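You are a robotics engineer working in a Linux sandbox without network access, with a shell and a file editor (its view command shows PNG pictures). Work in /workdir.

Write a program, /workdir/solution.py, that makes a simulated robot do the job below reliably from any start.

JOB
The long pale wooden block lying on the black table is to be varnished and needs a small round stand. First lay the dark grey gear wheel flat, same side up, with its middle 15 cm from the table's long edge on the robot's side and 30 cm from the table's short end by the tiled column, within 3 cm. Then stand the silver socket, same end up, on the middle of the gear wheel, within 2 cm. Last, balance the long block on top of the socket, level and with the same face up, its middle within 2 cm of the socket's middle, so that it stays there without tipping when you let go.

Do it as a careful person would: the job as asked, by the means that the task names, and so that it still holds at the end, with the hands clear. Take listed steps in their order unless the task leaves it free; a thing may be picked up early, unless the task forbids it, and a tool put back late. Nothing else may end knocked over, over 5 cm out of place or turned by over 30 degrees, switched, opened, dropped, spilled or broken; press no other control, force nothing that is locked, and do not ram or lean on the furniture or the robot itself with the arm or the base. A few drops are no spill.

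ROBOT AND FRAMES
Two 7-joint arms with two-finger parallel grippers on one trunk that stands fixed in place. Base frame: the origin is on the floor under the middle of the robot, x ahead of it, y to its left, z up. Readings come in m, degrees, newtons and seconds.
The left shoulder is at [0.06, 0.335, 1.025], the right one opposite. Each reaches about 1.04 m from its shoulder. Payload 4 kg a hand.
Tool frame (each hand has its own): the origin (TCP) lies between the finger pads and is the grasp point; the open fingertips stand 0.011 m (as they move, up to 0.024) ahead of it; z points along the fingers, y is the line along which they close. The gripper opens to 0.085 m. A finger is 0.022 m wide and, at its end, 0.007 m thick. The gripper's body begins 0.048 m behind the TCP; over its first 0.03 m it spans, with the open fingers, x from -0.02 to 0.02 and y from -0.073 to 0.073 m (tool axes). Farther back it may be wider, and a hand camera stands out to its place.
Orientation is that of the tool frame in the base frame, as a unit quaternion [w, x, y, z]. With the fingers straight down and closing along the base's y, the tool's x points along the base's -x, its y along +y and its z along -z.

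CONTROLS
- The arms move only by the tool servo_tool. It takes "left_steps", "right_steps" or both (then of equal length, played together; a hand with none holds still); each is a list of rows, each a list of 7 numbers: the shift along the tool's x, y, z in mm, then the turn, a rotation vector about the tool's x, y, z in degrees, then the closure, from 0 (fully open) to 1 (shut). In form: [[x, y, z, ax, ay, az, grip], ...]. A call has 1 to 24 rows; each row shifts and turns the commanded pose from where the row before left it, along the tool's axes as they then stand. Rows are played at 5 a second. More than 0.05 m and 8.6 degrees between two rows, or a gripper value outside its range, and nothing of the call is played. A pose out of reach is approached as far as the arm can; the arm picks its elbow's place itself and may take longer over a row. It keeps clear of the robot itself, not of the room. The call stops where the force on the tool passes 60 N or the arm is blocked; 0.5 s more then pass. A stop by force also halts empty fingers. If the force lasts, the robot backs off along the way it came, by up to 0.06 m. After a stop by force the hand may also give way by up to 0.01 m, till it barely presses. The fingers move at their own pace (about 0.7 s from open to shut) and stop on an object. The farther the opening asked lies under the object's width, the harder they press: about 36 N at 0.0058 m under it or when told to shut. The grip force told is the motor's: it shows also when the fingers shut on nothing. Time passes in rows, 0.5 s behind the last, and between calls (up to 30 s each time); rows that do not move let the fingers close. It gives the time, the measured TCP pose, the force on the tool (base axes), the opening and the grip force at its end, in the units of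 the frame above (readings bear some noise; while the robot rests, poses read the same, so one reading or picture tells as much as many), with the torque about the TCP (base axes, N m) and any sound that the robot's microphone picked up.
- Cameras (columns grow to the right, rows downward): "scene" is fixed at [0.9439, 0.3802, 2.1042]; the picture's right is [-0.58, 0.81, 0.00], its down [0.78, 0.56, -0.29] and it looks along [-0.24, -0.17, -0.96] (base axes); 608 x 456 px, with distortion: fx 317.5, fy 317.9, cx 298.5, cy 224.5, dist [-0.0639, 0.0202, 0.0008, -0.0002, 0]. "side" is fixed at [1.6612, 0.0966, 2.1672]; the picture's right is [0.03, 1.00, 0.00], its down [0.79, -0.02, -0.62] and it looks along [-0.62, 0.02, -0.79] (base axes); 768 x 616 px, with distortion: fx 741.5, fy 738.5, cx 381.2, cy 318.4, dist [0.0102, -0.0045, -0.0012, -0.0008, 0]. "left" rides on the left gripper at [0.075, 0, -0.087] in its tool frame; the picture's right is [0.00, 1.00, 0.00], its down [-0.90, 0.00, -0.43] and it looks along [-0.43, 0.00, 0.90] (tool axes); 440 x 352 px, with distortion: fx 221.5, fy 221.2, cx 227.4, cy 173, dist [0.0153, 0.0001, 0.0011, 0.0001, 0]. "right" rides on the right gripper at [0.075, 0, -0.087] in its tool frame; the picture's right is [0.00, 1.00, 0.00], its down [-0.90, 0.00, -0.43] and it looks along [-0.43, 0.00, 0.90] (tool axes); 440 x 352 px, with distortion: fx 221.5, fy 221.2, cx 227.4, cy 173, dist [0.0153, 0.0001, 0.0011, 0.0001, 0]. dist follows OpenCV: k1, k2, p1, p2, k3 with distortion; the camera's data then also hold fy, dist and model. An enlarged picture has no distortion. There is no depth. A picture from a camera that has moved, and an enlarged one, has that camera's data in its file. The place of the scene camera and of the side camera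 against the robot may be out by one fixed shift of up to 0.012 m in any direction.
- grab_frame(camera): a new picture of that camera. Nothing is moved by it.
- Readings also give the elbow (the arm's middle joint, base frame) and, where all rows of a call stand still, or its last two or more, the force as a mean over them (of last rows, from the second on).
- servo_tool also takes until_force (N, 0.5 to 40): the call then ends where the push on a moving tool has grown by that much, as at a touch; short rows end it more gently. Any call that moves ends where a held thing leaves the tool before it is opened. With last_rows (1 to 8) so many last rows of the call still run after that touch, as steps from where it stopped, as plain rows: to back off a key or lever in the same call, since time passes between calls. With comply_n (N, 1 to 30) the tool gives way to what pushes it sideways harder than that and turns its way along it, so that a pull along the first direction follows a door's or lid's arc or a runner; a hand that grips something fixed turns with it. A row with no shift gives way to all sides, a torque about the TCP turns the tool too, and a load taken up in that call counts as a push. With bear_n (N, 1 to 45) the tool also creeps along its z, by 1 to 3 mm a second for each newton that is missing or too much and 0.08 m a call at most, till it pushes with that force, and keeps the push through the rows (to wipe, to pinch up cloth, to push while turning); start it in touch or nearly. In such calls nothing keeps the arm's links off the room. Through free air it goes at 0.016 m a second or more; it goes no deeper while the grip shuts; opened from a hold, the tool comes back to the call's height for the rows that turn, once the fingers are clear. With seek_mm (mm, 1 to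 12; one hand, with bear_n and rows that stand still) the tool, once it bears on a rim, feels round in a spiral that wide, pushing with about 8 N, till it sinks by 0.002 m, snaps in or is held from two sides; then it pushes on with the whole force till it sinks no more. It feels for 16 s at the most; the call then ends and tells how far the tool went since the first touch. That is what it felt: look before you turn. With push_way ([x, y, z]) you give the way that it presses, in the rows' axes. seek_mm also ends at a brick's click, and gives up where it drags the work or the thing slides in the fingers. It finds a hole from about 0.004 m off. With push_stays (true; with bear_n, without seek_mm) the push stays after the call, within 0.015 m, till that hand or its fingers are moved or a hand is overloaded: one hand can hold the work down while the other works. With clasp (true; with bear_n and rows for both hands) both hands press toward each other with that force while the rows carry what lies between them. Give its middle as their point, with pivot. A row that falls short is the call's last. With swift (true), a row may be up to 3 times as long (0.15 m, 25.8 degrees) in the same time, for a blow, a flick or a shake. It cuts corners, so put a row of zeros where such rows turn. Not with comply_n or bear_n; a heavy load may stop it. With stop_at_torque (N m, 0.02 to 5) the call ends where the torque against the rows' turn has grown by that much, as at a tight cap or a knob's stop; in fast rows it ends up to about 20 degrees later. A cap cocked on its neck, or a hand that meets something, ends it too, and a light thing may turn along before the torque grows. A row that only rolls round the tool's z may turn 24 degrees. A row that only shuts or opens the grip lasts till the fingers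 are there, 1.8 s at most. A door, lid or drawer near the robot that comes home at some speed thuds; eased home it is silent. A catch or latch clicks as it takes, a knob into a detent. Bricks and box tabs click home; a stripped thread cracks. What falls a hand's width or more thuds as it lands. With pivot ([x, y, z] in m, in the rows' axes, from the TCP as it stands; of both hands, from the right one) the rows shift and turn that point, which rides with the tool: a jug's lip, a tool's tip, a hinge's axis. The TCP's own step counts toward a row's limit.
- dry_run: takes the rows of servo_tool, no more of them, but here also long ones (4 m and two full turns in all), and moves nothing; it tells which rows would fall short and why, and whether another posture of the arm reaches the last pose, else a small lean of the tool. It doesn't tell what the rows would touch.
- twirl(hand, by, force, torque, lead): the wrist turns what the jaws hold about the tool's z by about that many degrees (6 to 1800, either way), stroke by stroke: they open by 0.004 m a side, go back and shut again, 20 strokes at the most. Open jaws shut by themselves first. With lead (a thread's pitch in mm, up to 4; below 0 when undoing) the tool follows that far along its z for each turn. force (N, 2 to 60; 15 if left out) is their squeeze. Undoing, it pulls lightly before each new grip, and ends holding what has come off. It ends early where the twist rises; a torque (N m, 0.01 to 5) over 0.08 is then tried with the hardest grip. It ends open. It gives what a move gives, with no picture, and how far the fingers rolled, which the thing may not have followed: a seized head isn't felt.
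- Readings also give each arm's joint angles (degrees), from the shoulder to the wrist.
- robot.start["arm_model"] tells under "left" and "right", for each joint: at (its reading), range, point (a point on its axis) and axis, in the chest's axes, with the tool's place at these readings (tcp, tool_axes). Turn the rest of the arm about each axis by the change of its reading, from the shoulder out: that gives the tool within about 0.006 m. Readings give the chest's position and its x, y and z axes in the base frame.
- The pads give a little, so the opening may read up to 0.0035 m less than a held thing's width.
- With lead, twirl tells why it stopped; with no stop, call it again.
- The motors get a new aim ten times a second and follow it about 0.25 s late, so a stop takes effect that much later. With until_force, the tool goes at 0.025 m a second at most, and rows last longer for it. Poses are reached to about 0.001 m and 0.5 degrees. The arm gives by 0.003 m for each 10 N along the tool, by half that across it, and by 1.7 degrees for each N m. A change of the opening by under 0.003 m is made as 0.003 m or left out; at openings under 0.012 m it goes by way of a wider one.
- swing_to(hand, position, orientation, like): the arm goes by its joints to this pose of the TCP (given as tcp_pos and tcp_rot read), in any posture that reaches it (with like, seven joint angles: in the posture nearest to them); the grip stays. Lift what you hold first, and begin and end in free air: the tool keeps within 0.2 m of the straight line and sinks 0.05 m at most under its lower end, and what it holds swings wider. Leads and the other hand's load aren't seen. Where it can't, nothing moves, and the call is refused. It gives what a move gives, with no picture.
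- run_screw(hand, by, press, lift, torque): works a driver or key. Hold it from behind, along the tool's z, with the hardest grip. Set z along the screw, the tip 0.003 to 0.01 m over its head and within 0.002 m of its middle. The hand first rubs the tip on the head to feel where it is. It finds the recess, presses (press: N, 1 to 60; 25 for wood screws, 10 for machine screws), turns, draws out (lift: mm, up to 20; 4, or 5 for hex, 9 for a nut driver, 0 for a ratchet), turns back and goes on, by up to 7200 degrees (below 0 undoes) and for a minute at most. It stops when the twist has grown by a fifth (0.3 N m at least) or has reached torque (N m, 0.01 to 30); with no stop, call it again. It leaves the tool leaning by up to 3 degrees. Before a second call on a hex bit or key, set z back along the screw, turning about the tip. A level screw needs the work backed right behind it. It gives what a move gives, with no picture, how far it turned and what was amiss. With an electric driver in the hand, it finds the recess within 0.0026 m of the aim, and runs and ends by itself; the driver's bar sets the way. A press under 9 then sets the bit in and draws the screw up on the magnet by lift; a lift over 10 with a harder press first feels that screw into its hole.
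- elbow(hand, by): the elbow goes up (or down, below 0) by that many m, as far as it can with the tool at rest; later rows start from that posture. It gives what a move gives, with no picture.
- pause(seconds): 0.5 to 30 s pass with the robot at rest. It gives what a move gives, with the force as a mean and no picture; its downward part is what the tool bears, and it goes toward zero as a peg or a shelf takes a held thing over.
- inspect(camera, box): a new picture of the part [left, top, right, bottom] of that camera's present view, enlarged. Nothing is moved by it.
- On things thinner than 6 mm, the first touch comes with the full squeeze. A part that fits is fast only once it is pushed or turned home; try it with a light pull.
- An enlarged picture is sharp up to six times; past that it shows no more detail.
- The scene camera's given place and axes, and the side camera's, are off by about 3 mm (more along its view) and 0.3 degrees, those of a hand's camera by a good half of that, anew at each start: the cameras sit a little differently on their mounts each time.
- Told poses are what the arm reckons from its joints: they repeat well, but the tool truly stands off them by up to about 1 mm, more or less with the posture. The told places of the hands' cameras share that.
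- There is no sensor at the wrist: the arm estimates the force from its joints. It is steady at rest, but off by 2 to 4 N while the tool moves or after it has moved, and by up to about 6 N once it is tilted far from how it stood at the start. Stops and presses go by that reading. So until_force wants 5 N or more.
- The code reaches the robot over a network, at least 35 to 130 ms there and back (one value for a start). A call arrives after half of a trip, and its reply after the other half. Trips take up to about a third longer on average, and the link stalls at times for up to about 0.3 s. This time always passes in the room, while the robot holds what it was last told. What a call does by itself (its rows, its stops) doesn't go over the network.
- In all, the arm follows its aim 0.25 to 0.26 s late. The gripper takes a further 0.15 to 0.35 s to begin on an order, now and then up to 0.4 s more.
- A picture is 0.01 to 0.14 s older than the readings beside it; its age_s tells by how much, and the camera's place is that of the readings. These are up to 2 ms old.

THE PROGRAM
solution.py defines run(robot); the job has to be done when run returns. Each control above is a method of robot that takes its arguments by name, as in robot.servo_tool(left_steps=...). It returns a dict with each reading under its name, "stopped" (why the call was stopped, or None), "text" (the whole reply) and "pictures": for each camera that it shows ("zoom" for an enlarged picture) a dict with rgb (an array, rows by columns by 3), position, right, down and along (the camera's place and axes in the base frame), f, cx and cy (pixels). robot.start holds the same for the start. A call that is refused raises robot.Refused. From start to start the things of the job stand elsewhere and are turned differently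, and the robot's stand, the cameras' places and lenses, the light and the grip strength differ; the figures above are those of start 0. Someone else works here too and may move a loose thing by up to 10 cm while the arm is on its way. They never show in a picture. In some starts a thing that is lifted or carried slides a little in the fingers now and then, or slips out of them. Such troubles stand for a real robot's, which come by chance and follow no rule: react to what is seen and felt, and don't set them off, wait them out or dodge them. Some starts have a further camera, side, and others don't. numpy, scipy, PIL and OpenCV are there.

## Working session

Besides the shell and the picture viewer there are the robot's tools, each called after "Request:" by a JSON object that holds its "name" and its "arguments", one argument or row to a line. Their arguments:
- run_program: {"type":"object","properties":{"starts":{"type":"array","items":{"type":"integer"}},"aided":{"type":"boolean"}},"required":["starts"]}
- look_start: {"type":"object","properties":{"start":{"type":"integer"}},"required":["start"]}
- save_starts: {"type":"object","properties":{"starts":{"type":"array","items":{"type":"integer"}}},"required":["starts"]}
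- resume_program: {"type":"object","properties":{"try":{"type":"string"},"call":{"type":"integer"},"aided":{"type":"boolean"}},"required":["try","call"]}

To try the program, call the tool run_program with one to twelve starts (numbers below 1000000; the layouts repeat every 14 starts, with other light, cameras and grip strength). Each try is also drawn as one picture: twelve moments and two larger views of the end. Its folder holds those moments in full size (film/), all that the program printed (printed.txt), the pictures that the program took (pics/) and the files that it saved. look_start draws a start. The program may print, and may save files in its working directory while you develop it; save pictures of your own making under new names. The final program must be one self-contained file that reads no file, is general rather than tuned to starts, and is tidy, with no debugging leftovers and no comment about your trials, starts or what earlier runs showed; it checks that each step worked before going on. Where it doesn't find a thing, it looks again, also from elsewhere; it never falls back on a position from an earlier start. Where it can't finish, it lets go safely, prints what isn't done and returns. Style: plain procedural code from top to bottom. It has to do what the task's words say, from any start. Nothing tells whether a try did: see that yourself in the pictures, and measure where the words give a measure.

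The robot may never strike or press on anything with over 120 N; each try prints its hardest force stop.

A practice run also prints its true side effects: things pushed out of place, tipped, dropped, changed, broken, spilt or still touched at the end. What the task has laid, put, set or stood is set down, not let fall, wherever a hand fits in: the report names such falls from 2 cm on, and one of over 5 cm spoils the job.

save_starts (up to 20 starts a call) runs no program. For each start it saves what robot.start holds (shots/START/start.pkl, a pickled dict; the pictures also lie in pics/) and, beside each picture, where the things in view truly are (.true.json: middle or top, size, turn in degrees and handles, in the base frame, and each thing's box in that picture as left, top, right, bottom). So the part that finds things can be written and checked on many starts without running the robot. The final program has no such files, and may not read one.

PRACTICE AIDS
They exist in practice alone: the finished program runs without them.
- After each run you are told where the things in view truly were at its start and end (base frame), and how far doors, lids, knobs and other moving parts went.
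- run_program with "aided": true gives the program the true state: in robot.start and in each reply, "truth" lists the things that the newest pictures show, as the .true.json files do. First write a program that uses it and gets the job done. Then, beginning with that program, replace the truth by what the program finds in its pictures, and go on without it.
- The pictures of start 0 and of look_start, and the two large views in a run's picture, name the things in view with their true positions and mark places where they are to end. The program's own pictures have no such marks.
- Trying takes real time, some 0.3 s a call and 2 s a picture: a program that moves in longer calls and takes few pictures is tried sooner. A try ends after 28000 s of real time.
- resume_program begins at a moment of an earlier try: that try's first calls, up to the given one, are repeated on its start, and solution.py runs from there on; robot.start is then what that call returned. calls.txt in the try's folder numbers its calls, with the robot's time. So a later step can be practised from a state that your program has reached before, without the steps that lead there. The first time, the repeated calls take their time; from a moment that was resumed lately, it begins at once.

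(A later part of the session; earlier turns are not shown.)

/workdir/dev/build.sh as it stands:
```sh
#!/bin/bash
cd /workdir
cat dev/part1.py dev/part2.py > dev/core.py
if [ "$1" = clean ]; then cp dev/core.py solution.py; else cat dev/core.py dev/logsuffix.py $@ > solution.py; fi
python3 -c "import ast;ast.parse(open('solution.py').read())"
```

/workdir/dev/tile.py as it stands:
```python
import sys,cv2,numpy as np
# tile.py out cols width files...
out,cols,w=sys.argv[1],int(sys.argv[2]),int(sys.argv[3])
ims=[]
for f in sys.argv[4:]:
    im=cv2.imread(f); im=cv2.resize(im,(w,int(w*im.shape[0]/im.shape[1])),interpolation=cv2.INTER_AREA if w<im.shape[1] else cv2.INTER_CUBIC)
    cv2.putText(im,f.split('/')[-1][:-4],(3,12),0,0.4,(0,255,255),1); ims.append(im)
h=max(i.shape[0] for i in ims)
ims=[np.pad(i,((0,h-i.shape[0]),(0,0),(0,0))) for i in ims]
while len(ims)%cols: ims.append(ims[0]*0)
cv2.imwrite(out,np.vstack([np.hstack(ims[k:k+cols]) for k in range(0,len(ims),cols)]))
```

Request:
{"name": "run_program", "arguments": {
  "starts": [280,281,282,283,284,285,286,288,289,290,291,292]
}}

```text
start 280: the program ran to its end; ended at 262 s after 173 calls; force stops 0; side effects: none; picture: runs/030_start280/film.png
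truly, at the start (base frame, m): gear wheel middle [0.594, -0.307, 0.811], turned -53.0 degrees; far black table top top [0.798, 0.165, 0.8], turned 0.0 degrees; socket middle [0.789, 0.084, 0.819], turned 107.0 degrees; wooden block middle [0.582, 0.233, 0.825], turned 88.0 degrees
truly, at the end (base frame, m): gear wheel middle [0.687, -0.127, 0.811], turned -42.0 degrees; far black table top top [0.798, 0.165, 0.8], turned 0.0 degrees; socket middle [0.686, -0.126, 0.845], turned 59.0 degrees; wooden block middle [0.685, -0.125, 0.889], turned 30.0 degrees
The socket slipped or found no footing; it is looked for again.
Done: the gear wheel laid at its place
Done: the socket stood on the gear wheel
Done: the long block balanced on the socket

start 281: the program ran to its end; ended at 240 s after 166 calls; force stops 0; side effects: none; picture: runs/030_start281/film.png
truly, at the start (base frame, m): gear wheel middle [0.925, -0.289, 0.811], turned -4.0 degrees; far black table top top [0.747, 0.165, 0.8], turned 0.0 degrees; socket middle [0.618, -0.221, 0.819], turned -142.0 degrees; wooden block middle [0.624, 0.19, 0.825], turned 88.0 degrees; sanding block middle [0.88, 0.16, 0.817], turned 90.0 degrees
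truly, at the end (base frame, m): gear wheel middle [0.638, -0.127, 0.811], turned -34.0 degrees; far black table top top [0.747, 0.165, 0.8], turned 0.0 degrees; socket middle [0.639, -0.129, 0.845], turned 174.0 degrees; wooden block middle [0.639, -0.128, 0.889], turned 30.0 degrees
The socket slipped or found no footing; it is looked for again.
Done: the gear wheel laid at its place
Done: the socket stood on the gear wheel
Done: the long block balanced on the socket

start 282: the program ran to its end; ended at 234 s after 160 calls; force stops 0; side effects: none; picture: runs/030_start282/film.png
truly, at the start (base frame, m): gear wheel middle [0.902, -0.229, 0.811], turned -15.0 degrees; far black table top top [0.797, 0.165, 0.8], turned 0.0 degrees; socket middle [0.803, 0.097, 0.819], turned 46.0 degrees; wooden block middle [0.625, 0.215, 0.825], turned 88.0 degrees
truly, at the end (base frame, m): gear wheel middle [0.685, -0.127, 0.811], turned -53.0 degrees; far black table top top [0.797, 0.165, 0.8], turned 0.0 degrees; socket middle [0.686, -0.127, 0.845], turned 6.0 degrees; wooden block middle [0.685, -0.125, 0.889], turned 30.0 degrees
The socket slipped or found no footing; it is looked for again.
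Done: the gear wheel laid at its place
Done: the socket stood on the gear wheel
Done: the long block balanced on the socket

start 283: the program ran to its end; ended at 262 s after 177 calls; force stops 0; side effects: none; picture: runs/030_start283/film.png
truly, at the start (base frame, m): gear wheel middle [0.834, -0.059, 0.811], turned -41.0 degrees; far black table top top [0.797, 0.165, 0.8], turned 0.0 degrees; socket middle [0.801, 0.059, 0.819], turned 146.0 degrees; wooden block middle [0.661, 0.167, 0.825], turned 88.0 degrees
truly, at the end (base frame, m): gear wheel middle [0.688, -0.127, 0.811], turned -24.0 degrees; far black table top top [0.797, 0.165, 0.8], turned 0.0 degrees; socket middle [0.688, -0.13, 0.845], turned 95.0 degrees; wooden block middle [0.688, -0.129, 0.889], turned 140.0 degrees
The gear slipped or found no footing; it is looked for again.
The socket slipped or found no footing; it is looked for again.
The block slipped or found no footing; it is looked for again.
Done: the gear wheel laid at its place
Done: the socket stood on the gear wheel
Done: the long block balanced on the socket

start 284: the program ran to its end; ended at 253 s after 158 calls; force stops 0; side effects: none; picture: runs/030_start284/film.png
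truly, at the start (base frame, m): gear wheel middle [0.87, -0.444, 0.811], turned 177.0 degrees; far black table top top [0.797, 0.115, 0.8], turned 0.0 degrees; socket middle [0.982, -0.002, 0.819], turned 69.0 degrees; wooden block middle [0.588, -0.013, 0.825], turned 88.0 degrees
truly, at the end (base frame, m): gear wheel middle [0.688, -0.177, 0.811], turned 166.0 degrees; far black table top top [0.797, 0.115, 0.8], turned 0.0 degrees; socket middle [0.688, -0.177, 0.845], turned 0.0 degrees; wooden block middle [0.686, -0.177, 0.889], turned 40.0 degrees
The socket slipped or found no footing; it is looked for again.
Done: the gear wheel laid at its place
Done: the socket stood on the gear wheel
Done: the long block balanced on the socket

start 285: the program ran to its end; ended at 321 s after 219 calls; force stops 0; side effects: none; picture: runs/030_start285/film.png
truly, at the start (base frame, m): gear wheel middle [0.7, -0.01, 0.811], turned -93.0 degrees; far black table top top [0.797, 0.215, 0.8], turned 0.0 degrees; socket middle [0.87, -0.036, 0.819], turned -140.0 degrees; wooden block middle [0.563, 0.202, 0.825], turned 88.0 degrees
truly, at the end (base frame, m): gear wheel middle [0.686, -0.076, 0.811], turned -103.0 degrees; far black table top top [0.797, 0.215, 0.8], turned 0.0 degrees; socket middle [0.686, -0.074, 0.845], turned 158.0 degrees; wooden block middle [0.685, -0.074, 0.889], turned 30.0 degrees
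The socket slipped or found no footing; it is looked for again.
The socket slipped or found no footing; it is looked for again.
The socket slipped or found no footing; it is looked for again.
The socket slipped or found no footing; it is looked for again.
Done: the gear wheel laid at its place
Done: the socket stood on the gear wheel
Done: the long block balanced on the socket

start 286: the program ran to its end; ended at 235 s after 151 calls; force stops 0; side effects: none; picture: runs/030_start286/film.png
truly, at the start (base frame, m): gear wheel middle [0.751, 0.001, 0.811], turned 22.0 degrees; far black table top top [0.747, 0.215, 0.8], turned 0.0 degrees; socket middle [0.962, -0.112, 0.819], turned 34.0 degrees; wooden block middle [0.646, 0.212, 0.825], turned 88.0 degrees
truly, at the end (base frame, m): gear wheel middle [0.636, -0.078, 0.811], turned 22.0 degrees; far black table top top [0.747, 0.215, 0.8], turned 0.0 degrees; socket middle [0.636, -0.077, 0.845], turned 5.0 degrees; wooden block middle [0.636, -0.075, 0.889], turned 140.0 degrees
The block slipped or found no footing; it is looked for again.
Done: the gear wheel laid at its place
Done: the socket stood on the gear wheel
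Done: the long block balanced on the socket

start 288: the program ran to its end; ended at 280 s after 175 calls; force stops 0; side effects: none; picture: runs/030_start288/film.png
truly, at the start (base frame, m): gear wheel middle [0.757, -0.223, 0.811], turned -87.0 degrees; far black table top top [0.747, 0.215, 0.8], turned 0.0 degrees; socket middle [0.99, -0.042, 0.819], turned -28.0 degrees; wooden block middle [0.542, 0.104, 0.825], turned 88.0 degrees
truly, at the end (base frame, m): gear wheel middle [0.638, -0.076, 0.811], turned -109.0 degrees; far black table top top [0.747, 0.215, 0.8], turned 0.0 degrees; socket middle [0.638, -0.078, 0.845], turned -63.0 degrees; wooden block middle [0.639, -0.078, 0.889], turned 30.0 degrees
The gear slipped or found no footing; it is looked for again.
Done: the gear wheel laid at its place
Done: the socket stood on the gear wheel
Done: the long block balanced on the socket

start 289: the program ran to its end; ended at 274 s after 189 calls; force stops 0; side effects: none; picture: runs/030_start289/film.png
truly, at the start (base frame, m): gear wheel middle [0.911, -0.222, 0.811], turned 16.0 degrees; far black table top top [0.797, 0.215, 0.8], turned 0.0 degrees; socket middle [0.953, 0.031, 0.819], turned 157.0 degrees; wooden block middle [0.736, 0.237, 0.825], turned 88.0 degrees
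truly, at the end (base frame, m): gear wheel middle [0.691, -0.076, 0.811], turned -4.0 degrees; far black table top top [0.797, 0.215, 0.8], turned 0.0 degrees; socket middle [0.69, -0.077, 0.845], turned -164.0 degrees; wooden block middle [0.689, -0.077, 0.889], turned 150.0 degrees
The socket slipped or found no footing; it is looked for again.
The block slipped or found no footing; it is looked for again.
The block slipped or found no footing; it is looked for again.
Done: the gear wheel laid at its place
Done: the socket stood on the gear wheel
Done: the long block balanced on the socket

start 290: the program ran to its end; ended at 236 s after 153 calls; force stops 0; side effects: none; picture: runs/030_start290/film.png
truly, at the start (base frame, m): gear wheel middle [0.94, -0.314, 0.811], turned 33.0 degrees; far black table top top [0.747, 0.165, 0.8], turned 0.0 degrees; socket middle [0.629, -0.232, 0.819], turned -139.0 degrees; wooden block middle [0.528, 0.034, 0.825], turned 88.0 degrees
truly, at the end (base frame, m): gear wheel middle [0.64, -0.126, 0.811], turned 4.0 degrees; far black table top top [0.747, 0.165, 0.8], turned 0.0 degrees; socket middle [0.639, -0.126, 0.845], turned 165.0 degrees; wooden block middle [0.638, -0.125, 0.889], turned 30.0 degrees
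The socket slipped or found no footing; it is looked for again.
Done: the gear wheel laid at its place
Done: the socket stood on the gear wheel
Done: the long block balanced on the socket

start 291: the program ran to its end; ended at 268 s after 184 calls; force stops 0; side effects: none; picture: runs/030_start291/film.png
truly, at the start (base frame, m): gear wheel middle [0.545, -0.17, 0.811], turned -155.0 degrees; far black table top top [0.748, 0.165, 0.8], turned 0.0 degrees; socket middle [0.755, -0.093, 0.819], turned 120.0 degrees; wooden block middle [0.763, 0.121, 0.825], turned 88.0 degrees
truly, at the end (base frame, m): gear wheel middle [0.637, -0.125, 0.811], turned -152.0 degrees; far black table top top [0.748, 0.165, 0.8], turned 0.0 degrees; socket middle [0.636, -0.124, 0.845], turned 106.0 degrees; wooden block middle [0.638, -0.122, 0.889], turned 140.0 degrees
The socket slipped or found no footing; it is looked for again.
The block slipped or found no footing; it is looked for again.
The block slipped or found no footing; it is looked for again.
Done: the gear wheel laid at its place
Done: the socket stood on the gear wheel
Done: the long block balanced on the socket

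start 292: the program ran to its end; ended at 265 s after 179 calls; force stops 0; side effects: none; picture: runs/030_start292/film.png
truly, at the start (base frame, m): gear wheel middle [0.886, -0.125, 0.811], turned -76.0 degrees; far black table top top [0.698, 0.365, 0.8], turned 0.0 degrees; socket middle [0.862, -0.01, 0.819], turned -156.0 degrees; wooden block middle [0.701, 0.207, 0.825], turned 88.0 degrees; sanding block middle [0.83, 0.36, 0.817], turned 90.0 degrees
truly, at the end (base frame, m): gear wheel middle [0.585, 0.072, 0.811], turned -60.0 degrees; far black table top top [0.698, 0.365, 0.8], turned 0.0 degrees; socket middle [0.584, 0.073, 0.845], turned -129.0 degrees; wooden block middle [0.584, 0.073, 0.889], turned 140.0 degrees
The socket slipped or found no footing; it is looked for again.
The block slipped or found no footing; it is looked for again.
Done: the gear wheel laid at its place
Done: the socket stood on the gear wheel
Done: the long block balanced on the socket
```

```bash
cd /workdir && python3 dev/chk.py 030 | cut -c1-520; echo; grep -E "choose_plan|stopped|< set_down|< line_up|measure_hold\(\)|can_lower|DRILL|< survey|set_opening|let_go" runs/030_start285/notes.txt | cut -c1-260 | sed -n 8,75p
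```

```text
030_start280 right gear |left socket |76.5 line_up!|right socket |right block |156.4 line_up!|right block |201.2 line_up!|right block 
030_start281 right gear |84.4 close_in!|right socket |101.9 line_up!|right socket |right block |177.7 line_up!|right block 
030_start282 43.8 close_in!|right gear |left socket |97.7 line_up!|right socket |right block |170.6 line_up!|right block 
030_start283 37.1 close_in!|right gear |46.0 SLIP|51.2 set_down!|52.1 SLIP|right gear |left socket |113.0 line_up!|right socket |left block |191.9 line_up!|left block 
030_start284 right gear |left socket |98.6 line_up!|right socket |right block |186.2 line_up!|right block 
030_start285 right gear |right socket |83.0 line_up!|112.2 close_in!|right socket |128.6 SLIP|133.9 line_up!|left socket |155.9 SLIP|161.8 line_up!|right socket |188.4 SLIP|188.7 line_up!|left socket |right block |258.9 line_up!|right block 
030_start286 left gear |right socket |80.2 line_up!|left socket |left block |167.2 line_up!|left block 
030_start288 right gear |54.8 SLIP|59.4 set_down!|right gear |right socket |120.7 line_up!|left socket |right block |215.0 line_up!|right block 
030_start289 right gear |left socket |79.6 line_up!|113.5 close_in!|left socket |left block |170.3 line_up!|left block |215.5 line_up!|left block 
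030_start290 right gear |right socket |97.9 line_up!|right socket |right block |170.5 line_up!|right block 
030_start291 42.0 close_in!|right gear |right socket |87.6 line_up!|right socket |left block |159.6 line_up!|left block |202.8 line_up!|left block 
030_start292 right gear |87.1 close_in!|87.1 lost!|87.1 pick_up!|left socket |123.5 line_up!|left socket |left block |202.2 line_up!|left block 

  61.7 < survey() = None sander([0.9327 0.2045 0.8175] hd 96.0 up [0. 0. 1.] match=0.96); block([0.5571 0.2031 0.825] hd 87.9 up [0. 0. 1.] match=0.92 outline=0.92 details=0.83); gear([0.6848 -0.0764 0.813] hd 2.1 up [0. 0. 1.] match=0.67 outline=1.00 details=
  61.7   - choose_plan(socket) = plan(right socket goal=True open=0.068 grasp=[0.8636 -0.0318 0.8303 20. 35.] place=[0.6802 -0.0755 0.8563 -10. 35.] cost=7.1 off=[-0.0026 0. 0.0119])  [0.3s]
  67.7   - choose_plan(socket) = plan(right socket goal=True open=0.068 grasp=[0.8645 -0.0376 0.8303 20. 35.] place=[0.6802 -0.0755 0.8563 -10. 35.] cost=7.1 off=[-0.0026 0. 0.0119])  [0.4s]
  74.9     - set_opening(right, 0.0000) = None w=0.0381 gf=21.9 [0.0s]
  83.0     < measure_hold() = False plan(right socket goal=True open=0.068 grasp=[0.8645 -0.0376 0.8303 20. 35.] place=[0.6802 -0.0755 0.8563 -10. 35.] cost=7.1 off=[-0.0078 -0. 0.0345]) [0.1s]
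  83.0     DRILL poor hold
  83.0   < line_up() = False  [0.7s]
  83.0   - can_lower_here(plan(right socket goal=True open=0.068 grasp=[0.8645 -0.0376 0.8303 20. 35.] place=[0.6802 -0.0755 0.8563 -10. 35.] cost=7.1 off=[-0.0078 -0. 0.0345])) = True  [0.0s]
  83.0   > let_go(right)
  84.2     - set_opening(right, 0.0000) = None w=0.0381 gf=21.6 [0.0s]
  84.2       (call 61 stopped: stopped in row 16 (right hand): the force on the tool changed by as much as was asked; the commanded pose now lies on the row's line, as far along as the tool got | )
  89.2     - set_opening(right, 0.0581) = None w=0.0589 gf=0.0 [0.0s]
  91.7     - set_opening(right, 0.0850) = None w=0.0853 gf=0.0 [0.0s]
  91.7   < let_go() = None  [0.0s]
 103.2 < survey() = None sander([0.9277 0.2045 0.8175] hd 88.0 up [0. 0. 1.] match=0.96); block([0.5571 0.2031 0.825] hd 87.9 up [0. 0. 1.] match=0.92 outline=0.92 details=0.83); gear([0.6843 -0.0761 0.813] hd 2.0 up [0. 0. 1.] match=0.67 outline=1.00 details=
 103.2   - choose_plan(socket) = plan(left socket goal=True open=0.068 grasp=[0.6549 0.0022 0.8305 -60. 20.] place=[0.6822 -0.0743 0.8565 -40. 20.] cost=3.3 off=[-0.0013 -0. 0.0117])  [1.0s]
 108.3   - choose_plan(socket) = plan(left socket goal=True open=0.068 grasp=[0.6561 0.0042 0.8305 -60. 20.] place=[0.6822 -0.0743 0.8565 -40. 20.] cost=3.3 off=[-0.0013 -0. 0.0117])  [0.9s]
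 112.2   - choose_plan(socket) = plan(right socket goal=True open=0.068 grasp=[0.7448 0.0006 0.8305 30. 20.] place=[0.6817 -0.077 0.8565 20. 20.] cost=4.4 off=[-0.0013 0. 0.0117])  [0.6s]
 121.6   - choose_plan(socket) = plan(right socket goal=True open=0.068 grasp=[0.745 -0.0023 0.8305 30. 20.] place=[0.6817 -0.077 0.8565 20. 20.] cost=2.9 off=[-0.0013 0. 0.0117])  [0.5s]
 128.6     - set_opening(right, 0.0000) = None w=0.0384 gf=21.2 [0.0s]
 128.6       (call 94 stopped: stopped in row 23 (right hand): the held thing left the tool; the commanded pose is now the measured one | )
 133.9     - follow(right, route12 [0.7449 -0.0021 0.8505 29.9 19.9]..[0.6108 -0.0283 0.8765 20. 20.] zmax 0.876 zmin 0.850, 0.0210, 0.0025) = stopped in row 23 (right hand): the held thing left the tool at [0.6303 -0.0078 0.8624 21.8 20.1] w=0.0000 gf=17.2 F=
 133.9   < line_up() = False  [0.5s]
 133.9   > let_go(right)
 134.7     - set_opening(right, 0.0000) = None w=0.0000 gf=18.1 [0.0s]
 137.9     - set_opening(right, 0.0850) = None w=0.0853 gf=0.1 [0.0s]
 137.9   < let_go() = None  [0.0s]
 142.5 < survey() = None sander([0.9277 0.2045 0.8175] hd 88.0 up [0. 0. 1.] match=0.96); block([0.5571 0.2031 0.825] hd 87.9 up [0. 0. 1.] match=0.92 outline=0.92 details=0.83); gear([0.6843 -0.0761 0.813] hd 2.0 up [0. 0. 1.] match=0.67 outline=1.00 details=
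 142.5   - choose_plan(socket) = plan(left socket goal=True open=0.068 grasp=[0.6463 0.0024 0.8305 -40. 20.] place=[0.6819 -0.0747 0.8565 -30. 20.] cost=3.3 off=[-0.0013 -0. 0.0117])  [1.1s]
 148.7   - choose_plan(socket) = plan(left socket goal=True open=0.068 grasp=[0.646 0.0052 0.8305 -40. 20.] place=[0.6819 -0.0747 0.8565 -30. 20.] cost=3.2 off=[-0.0013 -0. 0.0117])  [1.0s]
 155.9     - set_opening(left, 0.0000) = None w=0.0375 gf=21.4 [0.0s]
 155.9       (call 114 stopped: stopped in row 23 (left hand): the held thing left the tool; the commanded pose is now the measured one | )
 161.8     - follow(left, route5 [0.6463 0.0051 0.8505 -40. 19.9]..[0.6736 0.011 0.8765 -30. 20.] zmax 0.876 zmin 0.850, 0.0210, 0.0025) = stopped in row 23 (left hand): the held thing left the tool at [0.6744 0.0108 0.8773 -29.7 19.9] w=0.0273 gf=0.0 F=[0.4, 
 161.8   < line_up() = False  [0.5s]
 161.8   > let_go(left)
 162.5     - set_opening(left, 0.0000) = None w=0.0000 gf=17.6 [0.0s]
 165.6     - set_opening(left, 0.0850) = None w=0.0853 gf=0.2 [0.0s]
 165.6   < let_go() = None  [0.0s]
 170.3 < survey() = None sander([0.9277 0.2045 0.8175] hd 88.0 up [0. 0. 1.] match=0.96); block([0.5571 0.2031 0.825] hd 87.9 up [0. 0. 1.] match=0.92 outline=0.92 details=0.83); gear([0.6843 -0.0761 0.813] hd 2.0 up [0. 0. 1.] match=0.67 outline=1.00 details=
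 170.3   - choose_plan(socket) = plan(right socket goal=True open=0.068 grasp=[0.6763 0.0081 0.8297 70. 10.] place=[0.6832 -0.077 0.8557 40. 10.] cost=3.7 off=[-0.0005 -0. 0.0108])  [0.9s]
 175.3   - choose_plan(socket) = plan(right socket goal=True open=0.068 grasp=[0.6776 -0.0059 0.8297 80. 10.] place=[0.6832 -0.077 0.8557 40. 10.] cost=4.9 off=[-0.0005 0. 0.0108])  [0.8s]
 182.6     - set_opening(right, 0.0000) = None w=0.0384 gf=21.9 [0.0s]
 188.4       (call 134 stopped: stopped in row 1 (right hand): the held thing left the tool; the commanded pose is now the measured one | )
 188.7     - follow(right, route9 [0.6772 -0.0062 0.8757 80.2 9.9]..[0.5999 -0.0555 0.8757 40. 10.] zmax 0.876 zmin 0.850, 0.0210, 0.0025) = stopped in row 1 (right hand): the held thing left the tool at [0.6588 0.0106 0.8677 73.2 9.9] w=0.0000 gf=17.0 F=[-0.8
 188.7   < line_up() = False  [0.4s]
 188.7   > let_go(right)
 189.5     - set_opening(right, 0.0000) = None w=0.0000 gf=16.7 [0.0s]
 192.8     - set_opening(right, 0.0850) = None w=0.0853 gf=0.1 [0.0s]
 192.8   < let_go() = None  [0.0s]
 197.7 < survey() = None sander([0.9277 0.2045 0.8175] hd 88.0 up [0. 0. 1.] match=0.96); block([0.5571 0.2031 0.825] hd 87.9 up [0. 0. 1.] match=0.92 outline=0.92 details=0.83); gear([0.6843 -0.0761 0.813] hd 2.0 up [0. 0. 1.] match=0.67 outline=1.00 details=
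 197.7   - choose_plan(socket) = plan(left socket goal=True open=0.068 grasp=[0.6571 0.0137 0.8305 -40. 20.] place=[0.6819 -0.0747 0.8565 -30. 20.] cost=3.3 off=[-0.0013 -0. 0.0117])  [1.0s]
 203.6   - choose_plan(socket) = plan(left socket goal=True open=0.068 grasp=[0.6566 0.0082 0.8305 -40. 20.] place=[0.6819 -0.0747 0.8565 -30. 20.] cost=3.7 off=[-0.0013 -0. 0.0117])  [1.0s]
 212.6     - set_opening(left, 0.0000) = None w=0.0384 gf=21.9 [0.0s]
 218.0     < measure_hold() = True plan(left socket goal=True open=0.068 grasp=[0.6566 0.0082 0.8305 -40. 20.] place=[0.6819 -0.0747 0.8565 -30. 20.] cost=3.7 off=[-0.0013 -0. 0.0117]) [0.1s]
 218.0   < line_up() = True  [0.6s]
 220.8       (call 159 stopped: stopped in row 16 (left hand): the force on the tool changed by as much as was asked; the commanded pose now lies on the row's line, as far along as the tool got | )
 224.7   < set_down() = True  [0.4s]
 226.0   - set_opening(left, 0.0680) = None w=0.0688 gf=0.0 [0.0s]
 234.0 < survey() = None sander([0.9277 0.2045 0.8175] hd 88.0 up [0. 0. 1.] match=0.96); block([0.5571 0.2031 0.825] hd 87.9 up [0. 0. 1.] match=0.92 outline=0.92 details=0.83); gear([0.6852 -0.0732 0.813] hd 2.6 up [0. 0. 1.] match=0.84 outline=1.00 details=
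 234.0   - choose_plan(block) = plan(right block goal=True open=0.085 grasp=[0.557 0.2017 0.8378 87.9 20.] place=[0.6844 -0.0726 0.9018 40. 20.] cost=4.8 off=[-0.003 0. 0.0125])  [0.5s]
 238.9   - choose_plan(block) = plan(right block goal=True open=0.085 grasp=[0.5626 0.2004 0.8378 87.7 20.] place=[0.6844 -0.0726 0.9018 40. 20.] cost=4.9 off=[-0.003 0. 0.0125])  [0.4s]
 247.8     - set_opening(right, 0.0000) = None w=0.0601 gf=21.5 [0.0s]
 258.9     < measure_hold() = True plan(right block goal=True open=0.085 grasp=[0.5626 0.2004 0.8378 87.7 20.] place=[0.6844 -0.0726 0.9018 40. 20.] cost=4.9 off=[-0.0101 -0. 0.0203]) [0.1s]
 258.9     DRILL poor hold
 258.9   < line_up() = False  [0.7s]
 258.9   - can_lower_here(plan(right block goal=True open=0.085 grasp=[0.5626 0.2004 0.8378 87.7 20.] place=[0.6844 -0.0726 0.9018 40. 20.] cost=4.9 off=[-0.0101 -0. 0.0203])) = False  [0.0s]
 267.7       (call 187 stopped: stopped in row 17 (right hand): the force on the tool changed by as much as was asked; the commanded pose now lies on the row's line, as far along as the tool got | )
 271.8   < set_down() = True  [0.5s]
```

```bash
cd /workdir && cp dev/part1.py dev/part1_v8.py && cp dev/part2.py dev/part2_v8.py && dev/build.sh clean && cp solution.py dev/solution_v8_clean.py && md5sum solution.py && grep -c -E "_note|DRILL|pickle|practice" solution.py; sed -n '/^def can_lower_here/,/^# ---/p' solution.py
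```

```text
7cd7d06d923172bc8079f92977df6400  solution.py
0
def can_lower_here(state, plan):
    """Whether the held thing and the hand have room on the table right below."""
    hand, pose = plan["hand"], state["pose"][plan["hand"]]
    thing, prisms = held_thing(plan, pose), obstacles(state, hand, (plan["name"],))
    lowered = placing_pose(plan, np.r_[thing["pos"][:2], TABLE_Z], *pose[3:])
    return has_room(state, thing, prisms) and strain(hand, lowered, plan["opening"], prisms) < np.inf


def deliver(robot, state, plan):
    """Sets the held thing down at its place and looks at it there.

    If that will not do, it goes onto the table to be taken anew: right below if the stack is in order, else on a spare spot.
    """
    hand, name = plan["hand"], plan["name"]
    on_stack = plan["to_goal"] and name in SUPPORT
    bears = (not on_stack or line_up(robot, state, plan)) and set_down(robot, state, plan)
    still_held = not bears and is_holding(state, plan) and "left the tool" not in (state["reading"]["stopped"] or "")
    if still_held and not (on_stack and is_done(state, SUPPORT[name]) and can_lower_here(state, plan)):
        prisms = obstacles(state, hand, (name,)) + [keep_free(state)]
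        plan["place"] = best_place(state, plan, spare_spots(state, name), plan["place"][4], prisms)[1]
        bears = plan["place"] is not None and set_down(robot, state, plan)
    state["things"][name] = held_thing(plan, state["pose"][hand])
    if bears:
        set_opening(robot, state, hand, plan["opening"])
        follow(robot, state, hand, [backed_off(plan["place"], 0.05), viewpoint(plan, plan["place"])], 0.012)
        look_again(robot, state, name)
    else:
        print("The", name, "slipped or found no footing; it is looked for again.")
        let_go(robot, state, hand)
        state["lost"].append(name)
        resting = dict(state["things"][name], rot=turn(heading_of(state["things"][name]["rot"][:, 0])))
        state["things"][name] = dict(resting, pos=np.r_[resting["pos"][:2], TABLE_Z + SIZE[name][2] / 2])


# ---------------------------------------------------------------- the job
```

Request:
{"name": "run_program", "arguments": {
  "starts": [420,421,422,423,424,425,426,427,428,429,430,431]
}}

```text
start 420: the program ran to its end; ended at 143 s after 96 calls; force stops 0; side effects: none; picture: runs/031_start420/film.png
truly, at the start (base frame, m): gear wheel middle [0.594, -0.307, 0.811], turned -53.0 degrees; far black table top top [0.798, 0.165, 0.8], turned 0.0 degrees; socket middle [0.789, 0.084, 0.819], turned 107.0 degrees; wooden block middle [0.582, 0.233, 0.825], turned 88.0 degrees
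truly, at the end (base frame, m): gear wheel middle [0.687, -0.128, 0.811], turned -43.0 degrees; far black table top top [0.798, 0.165, 0.8], turned 0.0 degrees; socket middle [0.687, -0.13, 0.845], turned 102.0 degrees; wooden block middle [0.687, -0.131, 0.889], turned 30.0 degrees
Done: the gear wheel laid at its place
Done: the socket stood on the gear wheel
Done: the long block balanced on the socket

start 421: the program ran to its end; ended at 172 s after 119 calls; force stops 0; side effects: none; picture: runs/031_start421/film.png
truly, at the start (base frame, m): gear wheel middle [0.925, -0.289, 0.811], turned -4.0 degrees; far black table top top [0.747, 0.165, 0.8], turned 0.0 degrees; socket middle [0.618, -0.221, 0.819], turned -142.0 degrees; wooden block middle [0.624, 0.19, 0.825], turned 88.0 degrees
truly, at the end (base frame, m): gear wheel middle [0.635, -0.126, 0.811], turned -51.0 degrees; far black table top top [0.747, 0.165, 0.8], turned 0.0 degrees; socket middle [0.636, -0.127, 0.845], turned -163.0 degrees; wooden block middle [0.636, -0.127, 0.889], turned 30.0 degrees
The gear slipped or found no footing; it is looked for again.
Done: the gear wheel laid at its place
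Done: the socket stood on the gear wheel
Done: the long block balanced on the socket

start 422: the program ran to its end; ended at 147 s after 97 calls; force stops 0; side effects: none; picture: runs/031_start422/film.png
truly, at the start (base frame, m): gear wheel middle [0.902, -0.229, 0.811], turned -15.0 degrees; far black table top top [0.798, 0.165, 0.8], turned 0.0 degrees; socket middle [0.803, 0.097, 0.819], turned 46.0 degrees; wooden block middle [0.625, 0.215, 0.825], turned 88.0 degrees
truly, at the end (base frame, m): gear wheel middle [0.688, -0.125, 0.811], turned -45.0 degrees; far black table top top [0.798, 0.165, 0.8], turned 0.0 degrees; socket middle [0.688, -0.126, 0.845], turned 39.0 degrees; wooden block middle [0.689, -0.125, 0.889], turned 40.0 degrees
Done: the gear wheel laid at its place
Done: the socket stood on the gear wheel
Done: the long block balanced on the socket

start 423: the program ran to its end; ended at 153 s after 101 calls; force stops 0; side effects: none; picture: runs/031_start423/film.png
truly, at the start (base frame, m): gear wheel middle [0.834, -0.059, 0.811], turned -41.0 degrees; far black table top top [0.797, 0.165, 0.8], turned 0.0 degrees; socket middle [0.801, 0.059, 0.819], turned 146.0 degrees; wooden block middle [0.661, 0.167, 0.825], turned 88.0 degrees
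truly, at the end (base frame, m): gear wheel middle [0.689, -0.127, 0.811], turned -93.0 degrees; far black table top top [0.797, 0.165, 0.8], turned 0.0 degrees; socket middle [0.688, -0.128, 0.845], turned 136.0 degrees; wooden block middle [0.691, -0.129, 0.889], turned 140.0 degrees
Done: the gear wheel laid at its place
Done: the socket stood on the gear wheel
Done: the long block balanced on the socket

start 424: the program ran to its end; ended at 171 s after 123 calls; force stops 0; side effects: none; picture: runs/031_start424/film.png
truly, at the start (base frame, m): gear wheel middle [0.87, -0.444, 0.811], turned 177.0 degrees; far black table top top [0.797, 0.115, 0.8], turned 0.0 degrees; socket middle [0.982, -0.002, 0.819], turned 69.0 degrees; wooden block middle [0.588, -0.013, 0.825], turned 88.0 degrees
truly, at the end (base frame, m): gear wheel middle [0.687, -0.18, 0.811], turned 163.0 degrees; far black table top top [0.797, 0.115, 0.8], turned 0.0 degrees; socket middle [0.686, -0.183, 0.845], turned 8.0 degrees; wooden block middle [0.686, -0.186, 0.889], turned 40.0 degrees
The gear slipped or found no footing; it is looked for again.
Done: the gear wheel laid at its place
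Done: the socket stood on the gear wheel
Done: the long block balanced on the socket

start 425: the program ran to its end; ended at 140 s after 94 calls; force stops 0; side effects: none; picture: runs/031_start425/film.png
truly, at the start (base frame, m): gear wheel middle [0.7, -0.01, 0.811], turned -93.0 degrees; far black table top top [0.798, 0.215, 0.8], turned 0.0 degrees; socket middle [0.87, -0.036, 0.819], turned -140.0 degrees; wooden block middle [0.563, 0.202, 0.825], turned 88.0 degrees
truly, at the end (base frame, m): gear wheel middle [0.684, -0.075, 0.811], turned -93.0 degrees; far black table top top [0.798, 0.215, 0.8], turned 0.0 degrees; socket middle [0.684, -0.075, 0.845], turned -174.0 degrees; wooden block middle [0.686, -0.071, 0.889], turned 40.0 degrees
Done: the gear wheel laid at its place
Done: the socket stood on the gear wheel
Done: the long block balanced on the socket

start 426: the program ran to its end; ended at 144 s after 94 calls; force stops 0; side effects: none; picture: runs/031_start426/film.png
truly, at the start (base frame, m): gear wheel middle [0.751, 0.001, 0.811], turned 22.0 degrees; far black table top top [0.748, 0.215, 0.8], turned 0.0 degrees; socket middle [0.962, -0.112, 0.819], turned 34.0 degrees; wooden block middle [0.646, 0.212, 0.825], turned 88.0 degrees
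truly, at the end (base frame, m): gear wheel middle [0.639, -0.077, 0.811], turned 23.0 degrees; far black table top top [0.748, 0.215, 0.8], turned 0.0 degrees; socket middle [0.638, -0.079, 0.845], turned -7.0 degrees; wooden block middle [0.636, -0.077, 0.889], turned 130.0 degrees
Done: the gear wheel laid at its place
Done: the socket stood on the gear wheel
Done: the long block balanced on the socket

start 427: the program ran to its end; ended at 144 s after 95 calls; force stops 0; side effects: none; picture: runs/031_start427/film.png
truly, at the start (base frame, m): gear wheel middle [0.635, -0.345, 0.811], turned 55.0 degrees; far black table top top [0.748, 0.165, 0.8], turned 0.0 degrees; socket middle [0.785, -0.134, 0.819], turned 76.0 degrees; wooden block middle [0.662, 0.099, 0.825], turned 88.0 degrees
truly, at the end (base frame, m): gear wheel middle [0.636, -0.126, 0.811], turned 75.0 degrees; far black table top top [0.748, 0.165, 0.8], turned 0.0 degrees; socket middle [0.637, -0.127, 0.845], turned 72.0 degrees; wooden block middle [0.636, -0.127, 0.889], turned 140.0 degrees
Done: the gear wheel laid at its place
Done: the socket stood on the gear wheel
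Done: the long block balanced on the socket

start 428: the program ran to its end; ended at 212 s after 145 calls; force stops 0; side effects: none; picture: runs/031_start428/film.png
truly, at the start (base frame, m): gear wheel middle [0.757, -0.223, 0.811], turned -87.0 degrees; far black table top top [0.747, 0.215, 0.8], turned 0.0 degrees; socket middle [0.99, -0.042, 0.819], turned -28.0 degrees; wooden block middle [0.542, 0.104, 0.825], turned 88.0 degrees
truly, at the end (base frame, m): gear wheel middle [0.639, -0.076, 0.811], turned -68.0 degrees; far black table top top [0.747, 0.215, 0.8], turned 0.0 degrees; socket middle [0.64, -0.075, 0.845], turned -106.0 degrees; wooden block middle [0.639, -0.076, 0.889], turned 40.0 degrees
The socket slipped or found no footing; it is looked for again.
The block slipped or found no footing; it is looked for again.
Done: the gear wheel laid at its place
Done: the socket stood on the gear wheel
Done: the long block balanced on the socket

start 429: the program ran to its end; ended at 168 s after 103 calls; force stops 0; side effects: none; picture: runs/031_start429/film.png
truly, at the start (base frame, m): gear wheel middle [0.911, -0.222, 0.811], turned 16.0 degrees; far black table top top [0.797, 0.215, 0.8], turned 0.0 degrees; socket middle [0.953, 0.031, 0.819], turned 157.0 degrees; wooden block middle [0.736, 0.237, 0.825], turned 88.0 degrees
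truly, at the end (base frame, m): gear wheel middle [0.688, -0.075, 0.811], turned -14.0 degrees; far black table top top [0.797, 0.215, 0.8], turned 0.0 degrees; socket middle [0.688, -0.078, 0.845], turned -173.0 degrees; wooden block middle [0.687, -0.078, 0.889], turned 139.0 degrees
Done: the gear wheel laid at its place
Done: the socket stood on the gear wheel
Done: the long block balanced on the socket

start 430: the program ran to its end; ended at 150 s after 108 calls; force stops 0; side effects: none; picture: runs/031_start430/film.png
truly, at the start (base frame, m): gear wheel middle [0.94, -0.314, 0.811], turned 33.0 degrees; far black table top top [0.747, 0.165, 0.8], turned 0.0 degrees; socket middle [0.629, -0.232, 0.819], turned -139.0 degrees; wooden block middle [0.528, 0.034, 0.825], turned 88.0 degrees
truly, at the end (base frame, m): gear wheel middle [0.641, -0.128, 0.811], turned 12.0 degrees; far black table top top [0.747, 0.165, 0.8], turned 0.0 degrees; socket middle [0.64, -0.13, 0.845], turned -159.0 degrees; wooden block middle [0.64, -0.13, 0.889], turned 50.0 degrees
Done: the gear wheel laid at its place
Done: the socket stood on the gear wheel
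Done: the long block balanced on the socket

start 431: the program ran to its end; ended at 136 s after 93 calls; force stops 0; side effects: none; picture: runs/031_start431/film.png
truly, at the start (base frame, m): gear wheel middle [0.545, -0.17, 0.811], turned -155.0 degrees; far black table top top [0.747, 0.165, 0.8], turned 0.0 degrees; socket middle [0.755, -0.093, 0.819], turned 120.0 degrees; wooden block middle [0.763, 0.121, 0.825], turned 88.0 degrees
truly, at the end (base frame, m): gear wheel middle [0.638, -0.128, 0.811], turned -154.0 degrees; far black table top top [0.747, 0.165, 0.8], turned 0.0 degrees; socket middle [0.638, -0.13, 0.845], turned 120.0 degrees; wooden block middle [0.635, -0.129, 0.889], turned 130.0 degrees
Done: the gear wheel laid at its place
Done: the socket stood on the gear wheel
Done: the long block balanced on the socket
```

Request:
{"name": "run_program", "arguments": {
  "starts": [432,433]
}}

```text
start 432: the program ran to its end; ended at 173 s after 116 calls; force stops 0; side effects: none; picture: runs/032_start432/film.png
truly, at the start (base frame, m): gear wheel middle [0.886, -0.125, 0.811], turned -76.0 degrees; far black table top top [0.698, 0.365, 0.8], turned 0.0 degrees; socket middle [0.862, -0.01, 0.819], turned -156.0 degrees; wooden block middle [0.701, 0.207, 0.825], turned 88.0 degrees
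truly, at the end (base frame, m): gear wheel middle [0.587, 0.075, 0.811], turned -25.0 degrees; far black table top top [0.698, 0.365, 0.8], turned 0.0 degrees; socket middle [0.588, 0.074, 0.845], turned 154.0 degrees; wooden block middle [0.589, 0.073, 0.889], turned 120.0 degrees
Done: the gear wheel laid at its place
Done: the socket stood on the gear wheel
Done: the long block balanced on the socket

start 433: the program ran to its end; ended at 146 s after 94 calls; force stops 0; side effects: none; picture: runs/032_start433/film.png
truly, at the start (base frame, m): gear wheel middle [0.847, -0.181, 0.811], turned -73.0 degrees; far black table top top [0.797, 0.115, 0.8], turned 0.0 degrees; socket middle [0.801, -0.025, 0.819], turned -32.0 degrees; wooden block middle [0.636, 0.067, 0.825], turned 88.0 degrees
truly, at the end (base frame, m): gear wheel middle [0.686, -0.177, 0.811], turned -94.0 degrees; far black table top top [0.797, 0.115, 0.8], turned 0.0 degrees; socket middle [0.686, -0.177, 0.845], turned -22.0 degrees; wooden block middle [0.686, -0.177, 0.889], turned 30.0 degrees
Done: the gear wheel laid at its place
Done: the socket stood on the gear wheel
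Done: the long block balanced on the socket
```

```bash
cd /workdir/runs/031_start428/pics && python3 ../../../dev/tile.py ../../../dev/out/s428.png 6 230 $(ls *_right.png *_left.png | sort | tail -24); md5sum /workdir/solution.py
```

```text
7cd7d06d923172bc8079f92977df6400  /workdir/solution.py
```

View /workdir/dev/out/s428.png

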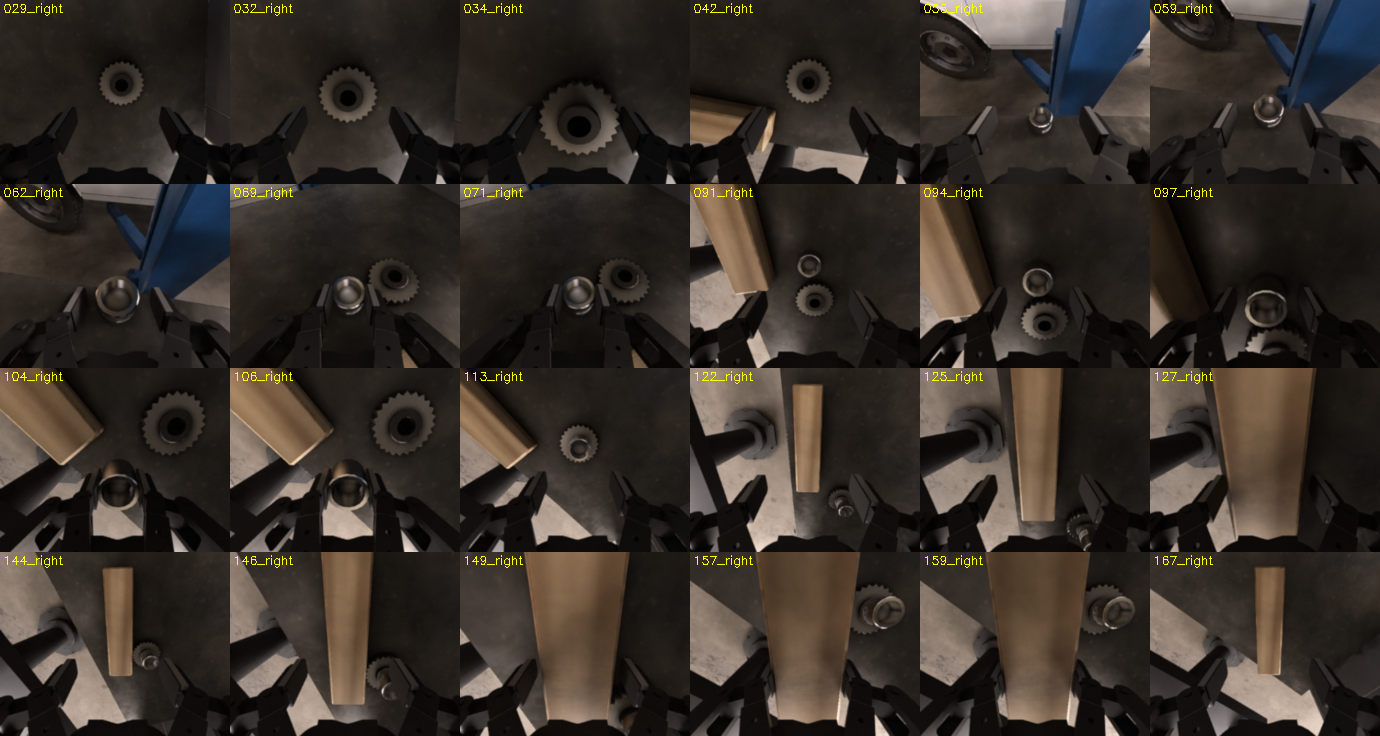

